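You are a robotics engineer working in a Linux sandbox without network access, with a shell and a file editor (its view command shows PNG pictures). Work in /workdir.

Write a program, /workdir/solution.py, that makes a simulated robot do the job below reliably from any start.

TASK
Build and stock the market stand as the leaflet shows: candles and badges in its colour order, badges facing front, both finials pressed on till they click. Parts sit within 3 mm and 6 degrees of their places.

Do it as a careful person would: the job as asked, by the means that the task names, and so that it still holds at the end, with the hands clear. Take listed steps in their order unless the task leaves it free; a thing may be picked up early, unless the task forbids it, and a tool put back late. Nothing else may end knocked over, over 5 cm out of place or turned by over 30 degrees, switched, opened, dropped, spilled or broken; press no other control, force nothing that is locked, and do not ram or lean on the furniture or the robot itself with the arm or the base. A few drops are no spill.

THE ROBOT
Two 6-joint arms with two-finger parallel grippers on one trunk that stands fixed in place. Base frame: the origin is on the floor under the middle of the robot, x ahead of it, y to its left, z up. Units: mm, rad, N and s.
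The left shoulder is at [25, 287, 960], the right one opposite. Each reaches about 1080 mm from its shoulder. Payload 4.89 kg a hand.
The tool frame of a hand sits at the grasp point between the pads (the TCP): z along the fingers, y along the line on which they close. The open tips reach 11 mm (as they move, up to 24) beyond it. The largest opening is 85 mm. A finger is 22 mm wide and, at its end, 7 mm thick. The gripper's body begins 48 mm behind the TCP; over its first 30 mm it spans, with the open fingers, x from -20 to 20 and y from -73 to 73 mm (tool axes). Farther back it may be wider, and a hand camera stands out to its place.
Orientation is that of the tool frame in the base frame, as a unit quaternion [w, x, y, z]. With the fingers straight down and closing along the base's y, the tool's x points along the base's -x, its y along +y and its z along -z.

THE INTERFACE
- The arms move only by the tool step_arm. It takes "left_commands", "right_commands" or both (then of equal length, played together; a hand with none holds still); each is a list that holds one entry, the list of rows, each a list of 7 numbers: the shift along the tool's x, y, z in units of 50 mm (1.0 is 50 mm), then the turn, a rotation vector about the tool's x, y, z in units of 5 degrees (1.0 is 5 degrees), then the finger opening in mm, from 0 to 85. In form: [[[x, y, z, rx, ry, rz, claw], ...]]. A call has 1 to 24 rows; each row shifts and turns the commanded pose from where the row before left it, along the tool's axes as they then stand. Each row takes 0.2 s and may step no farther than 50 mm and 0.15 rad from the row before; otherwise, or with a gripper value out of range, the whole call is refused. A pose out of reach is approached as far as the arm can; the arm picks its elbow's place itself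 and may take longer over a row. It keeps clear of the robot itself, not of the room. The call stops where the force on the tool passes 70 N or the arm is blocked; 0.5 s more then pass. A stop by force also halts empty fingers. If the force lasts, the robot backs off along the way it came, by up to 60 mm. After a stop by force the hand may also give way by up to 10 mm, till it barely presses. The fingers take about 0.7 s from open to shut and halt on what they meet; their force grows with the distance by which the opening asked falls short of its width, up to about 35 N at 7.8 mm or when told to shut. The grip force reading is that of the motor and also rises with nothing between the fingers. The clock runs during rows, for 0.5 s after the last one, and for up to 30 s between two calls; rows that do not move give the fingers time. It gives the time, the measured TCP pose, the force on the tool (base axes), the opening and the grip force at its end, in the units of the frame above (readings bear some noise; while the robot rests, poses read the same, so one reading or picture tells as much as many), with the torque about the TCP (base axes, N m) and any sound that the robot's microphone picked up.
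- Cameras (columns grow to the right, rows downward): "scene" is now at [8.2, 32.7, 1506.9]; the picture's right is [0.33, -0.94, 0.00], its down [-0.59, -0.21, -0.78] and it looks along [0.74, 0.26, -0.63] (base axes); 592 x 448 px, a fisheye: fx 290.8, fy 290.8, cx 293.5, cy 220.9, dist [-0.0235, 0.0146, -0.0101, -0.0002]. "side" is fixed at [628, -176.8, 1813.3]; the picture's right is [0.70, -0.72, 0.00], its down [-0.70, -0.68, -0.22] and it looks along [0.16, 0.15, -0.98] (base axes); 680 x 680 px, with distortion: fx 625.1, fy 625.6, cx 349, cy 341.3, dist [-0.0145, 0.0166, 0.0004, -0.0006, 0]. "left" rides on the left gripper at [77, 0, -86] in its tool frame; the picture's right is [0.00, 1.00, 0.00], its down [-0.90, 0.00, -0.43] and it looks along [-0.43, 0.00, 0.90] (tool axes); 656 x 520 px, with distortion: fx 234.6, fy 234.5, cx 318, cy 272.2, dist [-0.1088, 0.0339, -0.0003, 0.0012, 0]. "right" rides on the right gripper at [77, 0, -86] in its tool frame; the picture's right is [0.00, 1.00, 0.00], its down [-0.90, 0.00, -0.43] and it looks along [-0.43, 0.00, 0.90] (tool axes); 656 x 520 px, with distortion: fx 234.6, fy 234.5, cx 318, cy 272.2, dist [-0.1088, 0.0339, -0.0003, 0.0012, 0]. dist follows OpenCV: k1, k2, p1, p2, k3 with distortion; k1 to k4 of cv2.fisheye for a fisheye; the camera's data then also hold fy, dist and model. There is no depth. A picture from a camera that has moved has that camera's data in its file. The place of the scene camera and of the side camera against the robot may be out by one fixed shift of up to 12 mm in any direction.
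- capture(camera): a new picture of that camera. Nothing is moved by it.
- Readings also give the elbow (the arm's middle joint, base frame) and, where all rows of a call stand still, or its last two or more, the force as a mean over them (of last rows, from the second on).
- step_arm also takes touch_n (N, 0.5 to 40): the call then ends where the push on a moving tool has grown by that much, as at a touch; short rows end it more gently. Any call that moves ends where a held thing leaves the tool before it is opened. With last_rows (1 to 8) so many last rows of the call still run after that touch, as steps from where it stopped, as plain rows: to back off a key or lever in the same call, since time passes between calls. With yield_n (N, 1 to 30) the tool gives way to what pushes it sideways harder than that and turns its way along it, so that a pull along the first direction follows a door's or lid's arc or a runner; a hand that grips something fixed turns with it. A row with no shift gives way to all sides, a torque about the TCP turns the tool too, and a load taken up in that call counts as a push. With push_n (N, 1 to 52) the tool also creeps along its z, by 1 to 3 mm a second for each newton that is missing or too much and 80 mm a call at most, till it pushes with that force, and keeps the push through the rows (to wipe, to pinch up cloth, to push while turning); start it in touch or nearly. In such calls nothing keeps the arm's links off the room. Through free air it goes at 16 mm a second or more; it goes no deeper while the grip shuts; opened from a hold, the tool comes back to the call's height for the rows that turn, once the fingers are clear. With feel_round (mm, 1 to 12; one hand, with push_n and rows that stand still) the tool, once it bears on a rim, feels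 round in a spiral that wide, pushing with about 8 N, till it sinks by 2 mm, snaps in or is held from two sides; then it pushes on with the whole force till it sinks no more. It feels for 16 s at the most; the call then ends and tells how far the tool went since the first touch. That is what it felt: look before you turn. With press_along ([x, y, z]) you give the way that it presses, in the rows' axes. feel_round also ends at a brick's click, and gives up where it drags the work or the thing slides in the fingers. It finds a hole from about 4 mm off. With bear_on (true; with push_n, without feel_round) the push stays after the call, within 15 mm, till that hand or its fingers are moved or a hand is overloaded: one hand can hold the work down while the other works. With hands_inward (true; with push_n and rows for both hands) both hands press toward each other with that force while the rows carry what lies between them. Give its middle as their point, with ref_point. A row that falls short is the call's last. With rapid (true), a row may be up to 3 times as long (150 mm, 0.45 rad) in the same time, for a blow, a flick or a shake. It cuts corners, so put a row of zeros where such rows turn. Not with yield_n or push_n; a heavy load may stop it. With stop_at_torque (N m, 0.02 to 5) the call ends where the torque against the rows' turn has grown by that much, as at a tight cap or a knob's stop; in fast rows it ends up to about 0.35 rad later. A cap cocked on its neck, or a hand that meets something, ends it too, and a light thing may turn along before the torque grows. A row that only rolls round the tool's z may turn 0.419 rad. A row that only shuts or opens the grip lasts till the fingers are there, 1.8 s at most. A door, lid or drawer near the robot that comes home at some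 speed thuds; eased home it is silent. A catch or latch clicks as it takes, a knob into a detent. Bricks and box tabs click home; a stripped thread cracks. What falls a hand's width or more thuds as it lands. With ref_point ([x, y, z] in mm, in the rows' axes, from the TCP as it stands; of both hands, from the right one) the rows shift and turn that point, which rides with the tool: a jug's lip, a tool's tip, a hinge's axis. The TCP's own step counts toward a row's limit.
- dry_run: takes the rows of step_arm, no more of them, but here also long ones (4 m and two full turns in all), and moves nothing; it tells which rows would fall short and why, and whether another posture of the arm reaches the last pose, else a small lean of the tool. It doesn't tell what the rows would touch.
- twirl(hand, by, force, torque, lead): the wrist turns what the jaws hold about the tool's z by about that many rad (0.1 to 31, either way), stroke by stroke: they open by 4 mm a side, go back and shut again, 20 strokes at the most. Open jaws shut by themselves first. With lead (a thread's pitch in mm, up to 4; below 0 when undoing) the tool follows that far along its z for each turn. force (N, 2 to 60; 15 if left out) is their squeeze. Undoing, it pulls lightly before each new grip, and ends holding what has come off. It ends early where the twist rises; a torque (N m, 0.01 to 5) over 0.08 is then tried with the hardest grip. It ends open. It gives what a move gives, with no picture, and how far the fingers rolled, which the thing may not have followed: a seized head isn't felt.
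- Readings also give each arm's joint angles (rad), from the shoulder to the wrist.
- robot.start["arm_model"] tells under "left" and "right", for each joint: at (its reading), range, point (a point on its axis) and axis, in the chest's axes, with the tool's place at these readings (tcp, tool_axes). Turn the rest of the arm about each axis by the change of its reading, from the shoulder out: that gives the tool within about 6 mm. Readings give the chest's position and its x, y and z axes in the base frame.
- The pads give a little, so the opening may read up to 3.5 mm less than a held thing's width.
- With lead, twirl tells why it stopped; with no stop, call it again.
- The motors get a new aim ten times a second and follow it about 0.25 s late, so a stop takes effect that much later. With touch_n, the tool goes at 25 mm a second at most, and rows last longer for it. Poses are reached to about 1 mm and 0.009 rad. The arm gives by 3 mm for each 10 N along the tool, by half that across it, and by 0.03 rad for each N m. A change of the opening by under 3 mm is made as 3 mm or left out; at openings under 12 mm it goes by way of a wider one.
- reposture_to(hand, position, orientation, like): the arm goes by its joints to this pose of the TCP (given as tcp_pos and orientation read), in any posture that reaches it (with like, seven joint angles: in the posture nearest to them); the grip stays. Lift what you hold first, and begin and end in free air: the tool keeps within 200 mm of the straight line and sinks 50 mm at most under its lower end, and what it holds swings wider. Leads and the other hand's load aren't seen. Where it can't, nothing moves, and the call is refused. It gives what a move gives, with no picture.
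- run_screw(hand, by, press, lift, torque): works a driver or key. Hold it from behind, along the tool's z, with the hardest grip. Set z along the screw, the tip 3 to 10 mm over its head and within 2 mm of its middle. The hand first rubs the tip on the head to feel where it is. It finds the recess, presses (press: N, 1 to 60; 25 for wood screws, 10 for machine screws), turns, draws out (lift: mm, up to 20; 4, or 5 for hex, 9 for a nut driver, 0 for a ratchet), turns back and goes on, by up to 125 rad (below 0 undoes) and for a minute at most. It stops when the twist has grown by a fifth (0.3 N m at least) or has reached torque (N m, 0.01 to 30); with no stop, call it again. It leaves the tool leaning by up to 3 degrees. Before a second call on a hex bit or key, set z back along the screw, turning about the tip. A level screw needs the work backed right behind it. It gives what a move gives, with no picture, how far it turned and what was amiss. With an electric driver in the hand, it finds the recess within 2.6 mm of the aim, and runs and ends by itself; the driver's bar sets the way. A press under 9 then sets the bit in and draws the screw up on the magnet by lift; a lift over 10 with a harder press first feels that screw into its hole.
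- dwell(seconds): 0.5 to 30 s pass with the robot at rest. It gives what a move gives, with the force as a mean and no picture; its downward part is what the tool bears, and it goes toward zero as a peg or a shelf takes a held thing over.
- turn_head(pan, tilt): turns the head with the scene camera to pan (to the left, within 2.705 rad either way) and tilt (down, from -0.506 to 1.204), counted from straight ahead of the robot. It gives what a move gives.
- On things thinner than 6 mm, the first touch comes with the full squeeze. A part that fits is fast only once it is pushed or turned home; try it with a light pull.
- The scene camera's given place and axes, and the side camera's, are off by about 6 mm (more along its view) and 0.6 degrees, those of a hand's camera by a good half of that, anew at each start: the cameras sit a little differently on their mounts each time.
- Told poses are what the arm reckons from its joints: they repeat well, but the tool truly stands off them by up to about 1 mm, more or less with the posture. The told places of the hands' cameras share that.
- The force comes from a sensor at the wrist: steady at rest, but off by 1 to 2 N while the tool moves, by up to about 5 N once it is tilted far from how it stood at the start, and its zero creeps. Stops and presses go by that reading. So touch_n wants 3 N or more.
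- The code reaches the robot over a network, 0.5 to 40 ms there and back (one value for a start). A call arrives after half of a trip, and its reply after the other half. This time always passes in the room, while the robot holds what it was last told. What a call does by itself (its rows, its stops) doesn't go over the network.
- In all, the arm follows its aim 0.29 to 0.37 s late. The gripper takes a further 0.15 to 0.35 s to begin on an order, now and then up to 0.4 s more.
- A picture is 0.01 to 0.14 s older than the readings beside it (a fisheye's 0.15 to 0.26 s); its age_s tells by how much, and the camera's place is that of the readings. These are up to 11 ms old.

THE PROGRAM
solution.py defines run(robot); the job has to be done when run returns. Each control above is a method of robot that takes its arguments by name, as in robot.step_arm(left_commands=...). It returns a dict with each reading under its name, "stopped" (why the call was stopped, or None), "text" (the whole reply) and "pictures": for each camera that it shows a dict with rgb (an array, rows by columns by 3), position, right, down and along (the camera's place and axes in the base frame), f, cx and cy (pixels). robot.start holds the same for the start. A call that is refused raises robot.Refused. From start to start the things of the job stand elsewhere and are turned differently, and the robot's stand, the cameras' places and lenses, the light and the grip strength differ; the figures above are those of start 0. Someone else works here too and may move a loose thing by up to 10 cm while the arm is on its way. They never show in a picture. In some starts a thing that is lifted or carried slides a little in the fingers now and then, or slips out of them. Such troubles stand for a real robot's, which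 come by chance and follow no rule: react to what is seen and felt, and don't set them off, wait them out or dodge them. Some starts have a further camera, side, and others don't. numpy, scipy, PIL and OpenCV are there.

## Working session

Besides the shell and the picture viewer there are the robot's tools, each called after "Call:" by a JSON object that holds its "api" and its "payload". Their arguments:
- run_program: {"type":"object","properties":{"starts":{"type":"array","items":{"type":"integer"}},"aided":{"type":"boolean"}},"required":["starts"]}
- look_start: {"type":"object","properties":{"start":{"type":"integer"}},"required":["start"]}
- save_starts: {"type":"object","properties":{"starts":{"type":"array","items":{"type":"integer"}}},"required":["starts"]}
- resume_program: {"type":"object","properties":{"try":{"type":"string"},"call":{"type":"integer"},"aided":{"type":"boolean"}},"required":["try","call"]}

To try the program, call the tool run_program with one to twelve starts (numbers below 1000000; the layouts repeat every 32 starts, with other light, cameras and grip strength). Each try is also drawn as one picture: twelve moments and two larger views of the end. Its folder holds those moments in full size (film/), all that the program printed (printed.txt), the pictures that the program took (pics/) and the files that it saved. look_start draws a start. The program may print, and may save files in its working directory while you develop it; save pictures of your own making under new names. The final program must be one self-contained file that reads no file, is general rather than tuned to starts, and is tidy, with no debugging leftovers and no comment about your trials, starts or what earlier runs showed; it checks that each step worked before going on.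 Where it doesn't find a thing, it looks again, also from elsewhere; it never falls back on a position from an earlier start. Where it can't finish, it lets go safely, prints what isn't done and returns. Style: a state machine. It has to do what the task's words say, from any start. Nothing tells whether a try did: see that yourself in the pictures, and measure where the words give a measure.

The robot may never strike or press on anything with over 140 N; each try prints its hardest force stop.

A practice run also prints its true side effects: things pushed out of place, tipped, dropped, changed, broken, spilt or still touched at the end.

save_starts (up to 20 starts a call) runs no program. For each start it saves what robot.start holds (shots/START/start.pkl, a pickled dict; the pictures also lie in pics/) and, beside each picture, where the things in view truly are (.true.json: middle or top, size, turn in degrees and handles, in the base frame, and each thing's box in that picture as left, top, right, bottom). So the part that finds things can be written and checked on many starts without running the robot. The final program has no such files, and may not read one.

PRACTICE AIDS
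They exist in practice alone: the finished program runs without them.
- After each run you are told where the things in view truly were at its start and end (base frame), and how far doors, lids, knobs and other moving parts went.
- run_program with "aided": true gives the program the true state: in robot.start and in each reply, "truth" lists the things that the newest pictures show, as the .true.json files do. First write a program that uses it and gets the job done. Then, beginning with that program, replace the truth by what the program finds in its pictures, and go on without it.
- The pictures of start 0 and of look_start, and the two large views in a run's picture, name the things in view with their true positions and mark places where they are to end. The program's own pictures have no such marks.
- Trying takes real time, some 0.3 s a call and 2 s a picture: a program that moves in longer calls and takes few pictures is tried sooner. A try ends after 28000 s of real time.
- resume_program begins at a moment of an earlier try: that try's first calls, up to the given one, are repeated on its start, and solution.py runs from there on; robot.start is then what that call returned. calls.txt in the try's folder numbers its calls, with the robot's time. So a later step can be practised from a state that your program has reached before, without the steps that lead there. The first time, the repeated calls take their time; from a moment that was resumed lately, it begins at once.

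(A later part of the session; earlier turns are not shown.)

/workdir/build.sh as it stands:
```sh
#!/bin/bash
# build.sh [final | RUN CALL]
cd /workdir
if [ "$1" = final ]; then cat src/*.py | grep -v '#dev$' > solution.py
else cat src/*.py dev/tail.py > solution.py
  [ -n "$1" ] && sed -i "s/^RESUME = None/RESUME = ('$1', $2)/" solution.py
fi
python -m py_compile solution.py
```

```bash
cd /workdir && cat src/c_fit.py src/d_find.py
```

```text
# ---------------------------------------------------------------------------
# Pictures, and fitting shapes to their edges
# ---------------------------------------------------------------------------

EDGE_NOISE = 0.8                # pixels; generous, as neighbouring samples err together
MOUNT_SPREAD = (4.0, 0.45)      # mm and degrees by which a camera may sit off its told place
POSE_SPREAD = (0.5, 0.1)        # the same for the pose that a picture was taken from

TABLE_COLOUR = np.array([163.0, 168.0, 161.0])      # what the table top is balanced to

# Colour: hue range in degrees, saturation range, brightness range.
COLOURS = {
    "wood": ((20, 70), (0.09, 0.62), (90, 999)),
    "cream": ((-180, 180), (0.0, 0.45), (110, 999)),
    "white": ((-180, 180), (0.0, 0.135), (196, 999)),
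    "grey": ((-180, 180), (0.0, 0.11), (50, 215)),
    "dark": ((-180, 180), (0.0, 1.0), (0, 150)),
    "reddish": ((-45, 12), (0.22, 1.0), (60, 999)),
    "greenish": ((90, 200), (0.14, 1.0), (30, 999)),
    "brown": ((5, 34), (0.25, 0.9), (18, 190)),
    "amber": ((16, 40), (0.45, 1.0), (70, 999)),
    "teal": ((162, 198), (0.33, 1.0), (35, 999)),
    "pink": ((-72, -10), (0.06, 0.7), (70, 999)),
    "red": ((-14, 11), (0.45, 1.0), (45, 999)),
    "orange": ((14, 40), (0.55, 1.0), (60, 999)),
    "yellow": ((40, 64), (0.5, 1.0), (70, 999)),
    "green": ((95, 156), (0.3, 1.0), (25, 999)),
    "blue": ((204, 240), (0.4, 1.0), (30, 999)),
    "purple": ((250, 296), (0.3, 1.0), (30, 999)),
}


def hsv_of(rgb):
    hsv = cv2.cvtColor(np.asarray(rgb, np.float32).reshape(-1, 1, 3), cv2.COLOR_RGB2HSV)
    return [channel.reshape(rgb.shape[:-1]) for channel in hsv[:, 0].T]


def is_colour(rgb, name):
    hue, sat, val = hsv_of(rgb)
    (h0, h1), (s0, s1), (v0, v1) = COLOURS[name]
    return ((hue - h0) % 360 <= h1 - h0) & (sat >= s0) & (sat <= s1) & (val >= v0) & (val <= v1)


def likeness(rgb, name):
    """From 0 to 1: how near colours are to the named one's hue, and how strong."""
    hue, sat, _ = hsv_of(rgb)
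    off = (hue - np.mean(COLOURS[name][0]) + 180) % 360 - 180
    return np.exp(-(off / 24) ** 2) * np.clip((sat - 0.05) / 0.3, 0, 1)


def level_grid(xs, ys, cell, z):
    x, y = np.meshgrid(np.arange(*xs, cell), np.arange(*ys, cell), indexing="ij")
    return np.stack([x, y, np.full_like(x, z)], -1)


def camera_pose(picture):
    u, _, vt = np.linalg.svd(np.array([picture["right"], picture["down"], picture["along"]], float).T)
    return pose(picture["position"], u @ vt)


class View:
    """A hand camera's picture with the pose that it was taken from."""

    def __init__(self, hand, picture, opening):
        self.hand, self.opening = hand, opening
        self.rgb = np.asarray(picture["rgb"], np.float32)
        self.told_tool = camera_pose(picture) @ inverse(hand.told_mount)
        self.focal = np.array([picture["f"], picture.get("fy", picture["f"])], float)
        self.centre = np.array([picture["cx"], picture["cy"]], float)
        self.dist = np.r_[picture.get("dist", []), np.zeros(5)][:5]
        self.wobble = np.zeros(6)
        self.balance()

    def balance(self):
        """Even out exposure and colour cast by the grey of the table top."""
        points = level_grid((620, 1060), (-520, 560), 10.0, TABLE_Z).reshape(-1, 3)
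        seen = self.colours(self.pixels(points[self.shows(points)]))
        grey = seen[(seen.min(1) > 0.78 * seen.max(1)) & (seen[:, 1] > seen[:, 0] - 8) & (seen[:, 1] < 225)]
        if len(grey) > 300:
            self.hand.gain = (TABLE_COLOUR / np.median(grey, 0)).astype(np.float32)
        self.rgb = self.rgb * self.hand.gain

    @property
    def eye(self):
        return nudged(self.told_tool @ self.hand.mount, self.wobble)

    @property
    def tool(self):
        return self.eye @ inverse(self.hand.mount)

    def lens(self, local):
        """Pixels of points given in the camera's axes."""
        k1, k2, p1, p2, k3 = self.dist
        depth = np.maximum(local[..., 2], 1.0)
        x, y = local[..., 0] / depth, local[..., 1] / depth
        r2 = np.minimum(x * x + y * y, 3.5)
        radial = 1 + r2 * (k1 + r2 * (k2 + r2 * k3))
        bent = np.stack([x * radial + 2 * p1 * x * y + p2 * (r2 + 2 * x * x),
                         y * radial + p1 * (r2 + 2 * y * y) + 2 * p2 * x * y], -1)
        return np.clip(bent, -9, 9) * self.focal + self.centre

    def pixels(self, points):
        return self.lens(carry(inverse(self.eye), points))

    def inside(self, uv, margin=6):
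        height, width = self.rgb.shape[:2]
        return ((uv[..., 0] > margin) & (uv[..., 0] < width - 1 - margin)
                & (uv[..., 1] > margin) & (uv[..., 1] < height - 1 - margin))

    def shows(self, points):
        """Which points are in the picture and not behind the gripper."""
        gripper = np.vstack([finger_boxes(self.opening), PALM])
        shown = self.inside(self.pixels(points))
        shown[shown] = ~hidden(self.eye[:3, 3], points[shown], [(self.tool, gripper)], 1.0, 2.0)
        return shown

    def moved_to(self, tool):
        """A stand-in for the view that the camera would have with the tool there."""
        view = copy.copy(self)
        view.told_tool, view.wobble = tool, np.zeros(6)
        return view

    def coverage(self, thing):
        """How much of a thing is in sight, and how large."""
        points = carry(thing.world(), thing.shape.rows[::3, :3])
        return (self.shows(points) / np.linalg.norm(points - self.eye[:3, 3], axis=1) ** 0.5).sum()

    def colours(self, uv):
        flat = uv.reshape(-1, 2).astype(np.float32)
        padded = np.zeros((-(-max(len(flat), 1) // 512) * 512, 2), np.float32)
        padded[:len(flat)] = flat
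        out = cv2.remap(self.rgb, padded.reshape(-1, 512, 2), None, cv2.INTER_LINEAR,
                        borderMode=cv2.BORDER_REPLICATE)
        return out.reshape(-1, 3)[:len(flat)].reshape(*uv.shape[:-1], 3)


def hidden(eye, points, solids, grow, slack):
    """Which points are hidden from eye by the solids, each a pose with its boxes."""
    blocked = np.zeros(len(points), bool)
    for T, boxes in solids:
        back = inverse(T)
        start = carry(back, eye)
        ray = carry(back, points) - start
        length = np.linalg.norm(ray, axis=1)
        ray = np.where(np.abs(ray) < 1e-6, 1e-6, ray)[:, None]
        half = np.maximum(boxes[:, 3:] + grow, 0.05)
        a, b = (boxes[:, :3] - half - start) / ray, (boxes[:, :3] + half - start) / ray
        enter, leave = np.minimum(a, b).max(2), np.maximum(a, b).min(2)
        blocked |= ((enter < leave) & (leave > 0) & (enter < (1 - slack / length)[:, None])).any(1)
    return blocked


def visible_edges(view, thing, others):
    """A thing's edge samples that the view shows: rows, pixels, outward normals, creases and trust."""
    T, eye = thing.world(view), view.eye[:3, 3]
    local_eye = carry(inverse(T), eye)
    rows = thing.shape.edges_from(local_eye)
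    sight = unit(local_eye - rows[:, :3])
    shows_a, shows_b = (sight * rows[:, 6:9]).sum(1) > 0.03, (sight * rows[:, 13:16]).sum(1) > 0.03
    keep = np.where(rows[:, 20] == OUTLINE, shows_a | shows_b, shows_a) & view.shows(carry(T, rows[:, :3]))
    rows, shows_a, shows_b = rows[keep], shows_a[keep], shows_b[keep]
    world = carry(T, rows[:, :3])
    uv = view.pixels(world)
    along = view.pixels(carry(T, rows[:, :3] + rows[:, 3:6])) - uv
    normal = unit(along[:, ::-1] * (1, -1))
    width_a, width_b = [((view.pixels(carry(T, rows[:, :3] + rows[:, i:i + 3] * rows[:, i + 3:i + 4])) - uv)
                         * normal).sum(1) for i in (9, 16)]
    normal *= -np.sign(np.where(shows_a, width_a, width_b))[:, None]
    narrow = (shows_a & (np.abs(width_a) < 2.2)) | (shows_b & (np.abs(width_b) < 2.2) & (rows[:, 20] == OUTLINE))
    crease = shows_a & shows_b & (rows[:, 20] == OUTLINE)
    keep = (np.linalg.norm(along, axis=1) > 0.25) & ~(narrow & crease)
    keep &= ~hidden(eye, world, [(T, thing.shape.cores)], -0.4, 1.2)
    keep &= ~hidden(eye, world, [other.solid(view) for other in others if other is not thing], 0.3, 3.0)
    trust = np.where(narrow, 0.4, 1.0) * np.where(crease, 0.6, 1.0)
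    return rows[keep], uv[keep], normal[keep], crease[keep], trust[keep]


class Match:
    """For each of a thing's edge samples in a view, the edges within reach pixels that could be it."""

    def __init__(self, view, thing, others, reach):
        self.view, self.thing = view, thing
        rows, uv, self.normal, self.crease, trust = visible_edges(view, thing, others)
        self.points, kind = rows[:, :3], rows[:, 20]
        if len(rows) == 0:
            return
        across = np.arange(-reach - 3, reach + 3.1, 0.5)
        tangent = self.normal[:, ::-1] * (1, -1)
        grid = (uv[:, None, None] + across[None, :, None, None] * self.normal[:, None, None]
                + np.array([-1.5, -0.5, 0.5, 1.5])[None, None, :, None] * tangent[:, None, None])
        profile = view.colours(grid).mean(2)
        slope = 2 * gaussian_filter1d(profile, 1.3, axis=1, order=1, mode="nearest")
        strength = np.linalg.norm(slope, axis=2)
        own = is_colour(profile, thing.colour)
        if (kind == PAINT).any():
            own = np.where((kind == PAINT)[:, None], is_colour(profile, "red"), own | is_colour(profile, "red"))
        here, before, after = strength[:, 6:-6], strength[:, 5:-7], strength[:, 7:-5]
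        good = (here > before) & (here >= after) & (here > 4.0)
        good &= (kind != RIM)[:, None] | (slope[:, 6:-6].sum(2) < 0)
        # Light thrown up by a shelf tints what is held over it, so its colour counts for less.
        score = good * here * np.where(own[:, 3:-9] | own[:, 1:-11], 1.0, 0.25 if thing.holder else 0.0)
        score = np.where(score > 0.3 * score.max(1, keepdims=True), score, 0.0)
        offset = across[6:-6] + 0.25 * (before - after) / np.minimum(before + after - 2 * here, -1e-6)
        best = np.argsort(-score, 1)[:, :3]
        score = np.take_along_axis(score, best, 1)
        self.found = ((uv * self.normal).sum(1)[:, None]
                      + np.where(score > 0, np.take_along_axis(offset, best, 1), 1e3))
        self.trust = trust[:, None] * np.minimum(score / 15.0, 1.0)

    def errors(self):
        """Pixels from each sample to its nearest candidate, their weights, and the samples in the camera's axes."""
        local = carry(inverse(self.view.eye) @ self.thing.world(self.view), self.points)
        errors = self.found - (self.view.lens(local) * self.normal).sum(1)[:, None]
        nearest = np.abs(errors).argmin(1)[:, None]
        return np.take_along_axis(errors, nearest, 1)[:, 0], np.take_along_axis(self.trust, nearest, 1)[:, 0], local


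def matches_of(views, things, others, reach):
    found = [Match(view, thing, others, reach) for view in views for thing in things]
    return [match for match in found if len(match.points)]


def edge_count(views, things, others):
    """How many of the things' outline samples lie on an edge of the pictures, and how many are in sight."""
    errors = [m.errors()[0][~m.crease] for m in matches_of(views, things, others, 2)]
    errors = np.concatenate(errors) if errors else np.zeros(0)
    return int((np.abs(errors) < 1.2).sum()), len(errors)


def agreement(views, things, others):
    found, in_sight = edge_count(views, things, others)
    return found / max(in_sight, 10)


def presence(views, thing, others):
    """The share of a thing's body, as far as the views show it, that has its colour."""
    coloured = in_sight = 0.0
    for view in views:
        points = carry(thing.world(view), thing.shape.body)
        solids = [other.solid(view) for other in others if other is not thing]
        seen = view.shows(points) & ~hidden(view.eye[:3, 3], points, solids, 0.0, 1.0)
        in_sight += seen.mean()
        coloured += (seen & is_colour(view.colours(view.pixels(points)), thing.colour)).mean()
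    return coloured / max(in_sight, 0.1)


def fit(views, free, others, reaches=(6, 3, 2), calibrate=False):
    """Move things until their edges lie on those of the pictures.

    free maps each thing to the spread that its pose may have: mm along and degrees about its
    own axes. With calibrate the cameras' mounts move too.
    """
    hands = list(dict.fromkeys(view.hand for view in views)) if calibrate else []
    owners = {**free, **dict.fromkeys(views, POSE_SPREAD), **dict.fromkeys(hands, MOUNT_SPREAD)}
    column = {owner: slice(6 * i, 6 * i + 6) for i, owner in enumerate(owners)}
    spread = np.array([np.repeat(values, 6 // len(values)) for values in owners.values()], float)
    stiffness = 1 / np.maximum(np.c_[spread[:, :3], np.radians(spread[:, 3:])].ravel(), 1e-6) ** 2
    start = {thing: (thing.pose if thing.home is None else thing.home) @ pose(thing.pivot) for thing in free}

    for reach in reaches:
        matches = matches_of(views, free, others, reach)
        for cutoff in np.geomspace(reach + 1.0, max(1.2, reach / 3), 4):
            drift = np.concatenate([twist_between(start[t], t.pose @ pose(t.pivot)) for t in free]
                                   + [v.wobble for v in views] + [twist_between(h.told_mount, h.mount) for h in hands])
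            H, g = np.diag(stiffness), -stiffness * drift
            for match in matches:
                view = match.view
                error, weight, local = match.errors()
                weight = weight * np.maximum(1 - (error / cutoff) ** 2, 0) ** 2 / EDGE_NOISE ** 2
                uv = view.lens(local)
                slope = np.stack([((view.lens(local + 0.05 * e) - uv) * match.normal).sum(1) / 0.05
                                  for e in np.eye(3)], 1)
                blocks = {}
                for thing in match.thing.lineage():
                    if thing in free:
                        frame = inverse(view.eye) @ thing.world(view) @ pose(thing.pivot)
                        own = slope @ frame[:3, :3]
                        blocks[thing] = np.c_[own, np.cross(carry(inverse(frame), local), own)]
                if match.thing.holder is not view.hand:
                    for owner in (view, view.hand) if calibrate else (view,):
                        blocks[owner] = -np.c_[slope, np.cross(local, slope)]
                J, used = np.hstack(list(blocks.values())), np.r_[tuple(column[owner] for owner in blocks)]
                H[np.ix_(used, used)] += J.T @ (J * weight[:, None])
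                g[used] += J.T @ (weight * np.clip(error, -50, 50))
            step = np.linalg.solve(H, g)
            for thing in free:
                thing.pose = nudged(thing.pose @ pose(thing.pivot), step[column[thing]]) @ pose(-thing.pivot)
            for view in views:
                view.wobble = view.wobble + step[column[view]]
            for hand in hands:
                hand.mount = nudged(hand.mount, step[column[hand]])


def merit(views, things, others):
    found, in_sight = edge_count(views, things, others)
    return found - 0.5 * (in_sight - found)


def refit(views, lead, starts, spread, others, reaches):
    """Fit a thing, with what it carries, from other starting poses; it takes the best if that is clearly better."""
    group = [thing for thing in others if lead in thing.lineage()]
    free = {**{thing: thing.play for thing in group}, lead: spread}

    def state():
        return [thing.pose for thing in group], [view.wobble for view in views], lead.home

    def restore(poses, wobbles, home):
        lead.home = home
        for thing, T in zip(group, poses):
            thing.pose = T
        for view, wobble in zip(views, wobbles):
            view.wobble = wobble

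    first = best = state()
    most = merit(views, group, others)
    most += 4 + 0.1 * abs(most)
    for start in starts:
        restore(first[0], [np.zeros(6)] * len(views), None)
        lead.pose = start
        fit(views, free, others, reaches)
        lead.home = None if first[2] is None else lead.pose
        score = merit(views, group, others)
        if score > most:
            best, most = state(), score
    restore(*best)
    return best is not first


# ---------------------------------------------------------------------------
# Finding things on the table
# ---------------------------------------------------------------------------

WORK_AREA = ((520.0, 1280.0), (-640.0, 700.0))
CELL = 4.0
FULL_TURN, HALF_TURN = np.arange(-180, 180, 3.0), np.arange(-90, 90, 2.0)


class ColourMap:
    """What some views say about the colours on level planes over the table: 1 yes, -1 no, 0 not seen."""

    def __init__(self, views, known=(), area=WORK_AREA):
        self.views, self.area = views, area
        self.solids = {view: [thing.solid(view) for thing in known] for view in views}
        self.levels, self.layers = {}, {}

    def level(self, z):
        if z not in self.levels:
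            points = level_grid(*self.area, CELL, z)
            flat, self.levels[z] = points.reshape(-1, 3), []
            for view in self.views:
                seen = view.shows(flat)
                seen[seen] = ~hidden(view.eye[:3, 3], flat[seen], self.solids[view], 2.0, 6.0)
                self.levels[z].append((seen.reshape(points.shape[:2]), view.colours(view.pixels(points))))
        return self.levels[z]

    def layer(self, z, colour):
        z = TABLE_Z + 6.0 * round((z - TABLE_Z) / 6.0)
        if (z, colour) not in self.layers:
            votes = sum(seen * (2.0 * is_colour(rgb, colour) - 1) for seen, rgb in self.level(z))
            count = sum(seen.astype(float) for seen, _ in self.level(z))
            self.layers[z, colour] = np.pad((votes / np.maximum(count, 1)).astype(np.float32), 60)
        return self.layers[z, colour]

    def places(self, marks, stance, yaws, count):
        """The best level places for a thing with these marks that stands like stance: score and pose."""
        points = carry(stance, [point for point, _, _ in marks])
        layers = [self.layer(point[2], colour) for point, (_, colour, _) in zip(points, marks)]
        weights = np.array([weight for _, _, weight in marks], np.float32)
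        rows, columns = np.array(layers[0].shape) - 120
        scores = np.zeros((len(yaws), rows, columns), np.float32)
        for score, yaw in zip(scores, yaws):
            cells = np.round(carry(turn(EZ, yaw), points)[:, :2] / CELL).astype(int) + 60
            for (i, j), layer, weight in zip(cells, layers, weights / np.abs(weights).sum()):
                score += weight * layer[i:i + rows, j:j + columns]
        found = []
        for _ in range(count):
            k, i, j = np.unravel_index(scores.argmax(), scores.shape)
            place = shift(self.area[0][0] + i * CELL, self.area[1][0] + j * CELL) @ turn(EZ, yaws[k]) @ stance
            found.append((float(scores[k, i, j]), place))
            alike = np.abs((np.asarray(yaws) - yaws[k] + 180) % 360 - 180) < 20
            scores[alike, max(i - 4, 0):i + 5, max(j - 4, 0):j + 5] = -9
        return found

    def room_around(self, thing):
        """A function that tells how far points lie inside the free table top, were the thing not there."""
        points = level_grid(*self.area, CELL, TABLE_Z)
        own = (np.abs(carry(inverse(thing.world()), points)[..., :2]) < thing.shape.boxes[0, 3:5] + 6).all(-1)
        free = np.uint8(own | (self.layer(TABLE_Z, "grey")[60:-60, 60:-60] > 0))
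        free = cv2.medianBlur(cv2.morphologyEx(free, cv2.MORPH_CLOSE, np.ones((3, 3), np.uint8)), 3)
        room = CELL * (distance_transform_edt(free) - distance_transform_edt(1 - free))

        def room_at(spots):
            cells = np.round((spots[..., :2] - points[0, 0, :2]) / CELL).astype(int)
            return room[tuple(np.moveaxis(np.clip(cells, 0, np.array(room.shape) - 1), -1, 0))]
        return room_at


def best_order(table, colours):
    """The likeliest order of the colours and its lead over the next, from a table [guess, place, colour]."""
    scores = {order: np.sqrt(table[:, range(len(order)), order]).mean(1).max()
              for order in itertools.permutations(range(len(colours)))}
    first, second = sorted(scores, key=scores.get, reverse=True)[:2]
    return [colours[i] for i in first], scores[first] - scores[second]


def read_row(view, leaflet, spots, colours):
    """The order in which the leaflet shows the colours at its spots, and how sure that is."""
    guesses, patch = level_grid((-7, 7.1), (-5, 5.1), 1.0, 0.0), level_grid((-2, 2.1), (-2, 2.1), 2.0, 0.0)
    points = guesses.reshape(-1, 1, 1, 3) + np.array(spots)[:, None] + patch.reshape(-1, 3)
    points = carry(leaflet.world() @ SHEET, points)
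    around = carry(leaflet.world() @ SHEET, level_grid((-45, 5), (15, 85), 5.0, 0.0).reshape(-1, 3))
    rgb = view.colours(view.pixels(points)) / np.median(view.colours(view.pixels(around)), 0)
    return best_order(np.stack([(likeness(rgb, name) * view.shows(points)).mean(2) for name in colours], 2), colours)


def around(point, reach):
    return (point[0] - reach, point[0] + reach), (point[1] - reach, point[1] + reach)


def track(views, root, things):
    """Bring a thing and what it carries up to date; the share of their edges that the views bear out."""
    group = [thing for thing in things if root in thing.lineage()]
    fit(views, {thing: thing.play for thing in group}, things, (5, 3, 2))
    if agreement(views, group, things) < 0.75:
        refit(views, root, [root.pose], 3 * np.array(root.play), things, (16, 10, 6, 3, 2))
    return agreement(views, group, things)


def track_load(view, part, things):
    """Bring the pose of a part in the fingers up to date. Only a wide one shows clearly that it has slid there."""
    fit([view], {part: part.play}, things, (5, 3, 2))
    if np.ptp(part.shape.corners[:, 0]) > 100 and agreement([view], [part], things) < 0.8:
        down = unit(-view.tool[2, :3] * (1, 0, 1))
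        starts = [pose(PAD_MIDDLE + slid * down) @ turn(EY, swung) @ pose(-PAD_MIDDLE) @ part.home
                  for slid in (0, 7, 14, 22, -6) for swung in (0, -7, 7, -15, 15)]
        refit([view], part, starts, 2 * part.play, things, (8, 4, 2))


def seek_moved(views, root, things):
    """Fit the base or the tray, with what it carries, from the likeliest places near where it was."""
    group = [thing for thing in things if root in thing.lineage()]
    marks = [(carry(inverse(root.pose) @ thing.world(), point), colour, weight)
             for thing in group for point, colour, weight in thing.shape.marks]
    others = [thing for thing in things if thing not in group]
    colours = ColourMap(views, others, around(root.pose[:2, 3], 330))
    found = colours.places(marks, shift(z=TABLE_Z), yaw_of(root.pose) + np.arange(-60, 61, 2.0), 5)
    refit(views, root, [T for _, T in found], ON_TABLE, things, (12, 8, 4, 2))


class Stain:
    """Where a view has a part's colour over the table, and no other known thing accounts for it."""

    SPAN, GRAIN = 1.8, 0.008        # of the undistorted picture, in tangents

    def __init__(self, view, part, things):
        self.back = inverse(view.eye)
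        rays = 1500 * level_grid((-self.SPAN, self.SPAN), (-self.SPAN, self.SPAN), self.GRAIN, 1.0)
        self.mask = is_colour(view.colours(view.lens(rays)), "white" if part.colour == "cream" else part.colour)
        far, eye = carry(view.eye, rays[self.mask]), view.eye[:3, 3]
        alike = [thing.solid(view) for thing in things
                 if thing is not part and (thing.colour == part.colour or thing.kind == "leaflet")]
        self.mask[self.mask.copy()] = view.shows(far) & hidden(eye, far, [TABLE], 0, 0) & ~hidden(eye, far, alike, 2, 0)
        self.blur(3.0)

    def blur(self, width):
        self.soft = cv2.GaussianBlur(np.float32(self.mask), (0, 0), width)

    def at(self, points):
        local = carry(self.back, points)
        cells = (local[..., :2] / np.maximum(local[..., 2:], 1) + self.SPAN) / self.GRAIN + 0.5
        cells = np.clip(cells, 0, len(self.soft) - 1).astype(int)
        return self.soft[cells[..., 0], cells[..., 1]]


def poses_by_colour(views, part, things):
    """Poses in which a part covers most of its colour in the views, the best first: a random search uphill."""
    stains, chance = [Stain(view, part, things) for view in views], np.random.default_rng(len(views))
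    body = part.shape.body[:48] - part.shape.middle

    def cover(middles, turns):
        points = middles[:, None] + body @ turns.transpose(0, 2, 1)
        return np.mean([stain.at(points).mean(1) for stain in stains], 0)

    spots = np.vstack([level_grid(*WORK_AREA, 7.0, TABLE_Z + z).reshape(-1, 3) for z in range(4, 220, 12)])
    spots = spots[np.argsort(-sum(stain.at(spots) for stain in stains))[:int(30 + np.ptp(body) * 6)]]
    middles, turns = chance.choice(spots, 6000), Rotation.random(6000, chance).as_matrix()
    scores = cover(middles, turns)
    for size in np.geomspace(1.0, 0.06, 24):
        best = np.argsort(-scores)[:int(60 + 200 * size)]
        middles, turns, rows = middles[best], turns[best], np.arange(len(best))
        for stain in stains:
            stain.blur(0.5 + 3 * size)
        steps = chance.normal(0, size, (10, len(best), 6)) * np.linspace(0, 1, 10)[:, None, None]
        middles = middles + 12 * steps[..., :3]
        turns = Rotation.from_rotvec(0.35 * steps[..., 3:].reshape(-1, 3)).as_matrix().reshape(10, -1, 3, 3) @ turns
        scores = np.array([cover(*tried) for tried in zip(middles, turns)])
        middles, turns, scores = [values[scores.argmax(0), rows] for values in (middles, turns, scores)]
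    return [pose(middles[i], turns[i]) @ pose(-part.shape.middle) for i in np.argsort(-scores)]


def seek_part(views, part, things):
    """Find a part wherever and however it lies; False, and no change, where the views do not show it."""
    last, middle, starts = part.world(), pose(part.shape.middle), []
    for T in poses_by_colour(views, part, things):
        if part.kind == "finial":
            T = pose((T @ middle)[:3, 3]) @ inverse(middle)
        if all(np.abs(carry(T, part.shape.corners).mean(0) - carry(other, part.shape.corners).mean(0)).max() > 6
               or abs(T[:3, 2] @ other[:3, 2]) < 0.97 for other in starts):
            starts.append(T)
    flips = [np.eye(4)] + [middle @ turn(axis, 180) @ inverse(middle) for axis in np.eye(3) if part.kind != "finial"]
    found = []
    for start, flip in itertools.product(starts[:3], flips):
        part.lay(start @ flip)
        for view in views:
            view.wobble = np.zeros(6)
        fit(views, {part: (4, 4, 4, 0.1, 0.1, 0.1) if part.kind == "finial" else ANYHOW}, things, (8, 5, 3, 2))
        # Of two poses that look alike, the likelier has turned over less and has its foot nearer to the old place.
        doubt = lean_of(inverse(last) @ part.pose) / 30 + np.hypot(*(part.pose - last)[:2, 3]) / 25
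        log("  seek", part.middle(), part.pose[:3, 2], part.pose[:3, 1], edge_count(views, [part], things), round(presence(views, part, things), 2), round(doubt, 1), quiet=True)  #dev
        if presence(views, part, things) > 0.55 and agreement(views, [part], things) > 0.45:
            found.append((merit(views, [part], things) - doubt, part.pose))
    T = max(found, key=lambda one: one[0])[1] if found else last
    if part.shape.rounds and lean_of(T) > 3:
        T = T @ turn(EZ, np.degrees(np.arctan2(T[2, 1], T[2, 0])))      # a round part gets a level y
    part.lay(T, UPRIGHT if part.kind == "finial" else LOOSE)
    return bool(found)
```

```bash
cd /workdir && ./build.sh && rm -rf /tmp/src_011 && cp -r src /tmp/src_011
```

```text
(no output)
```

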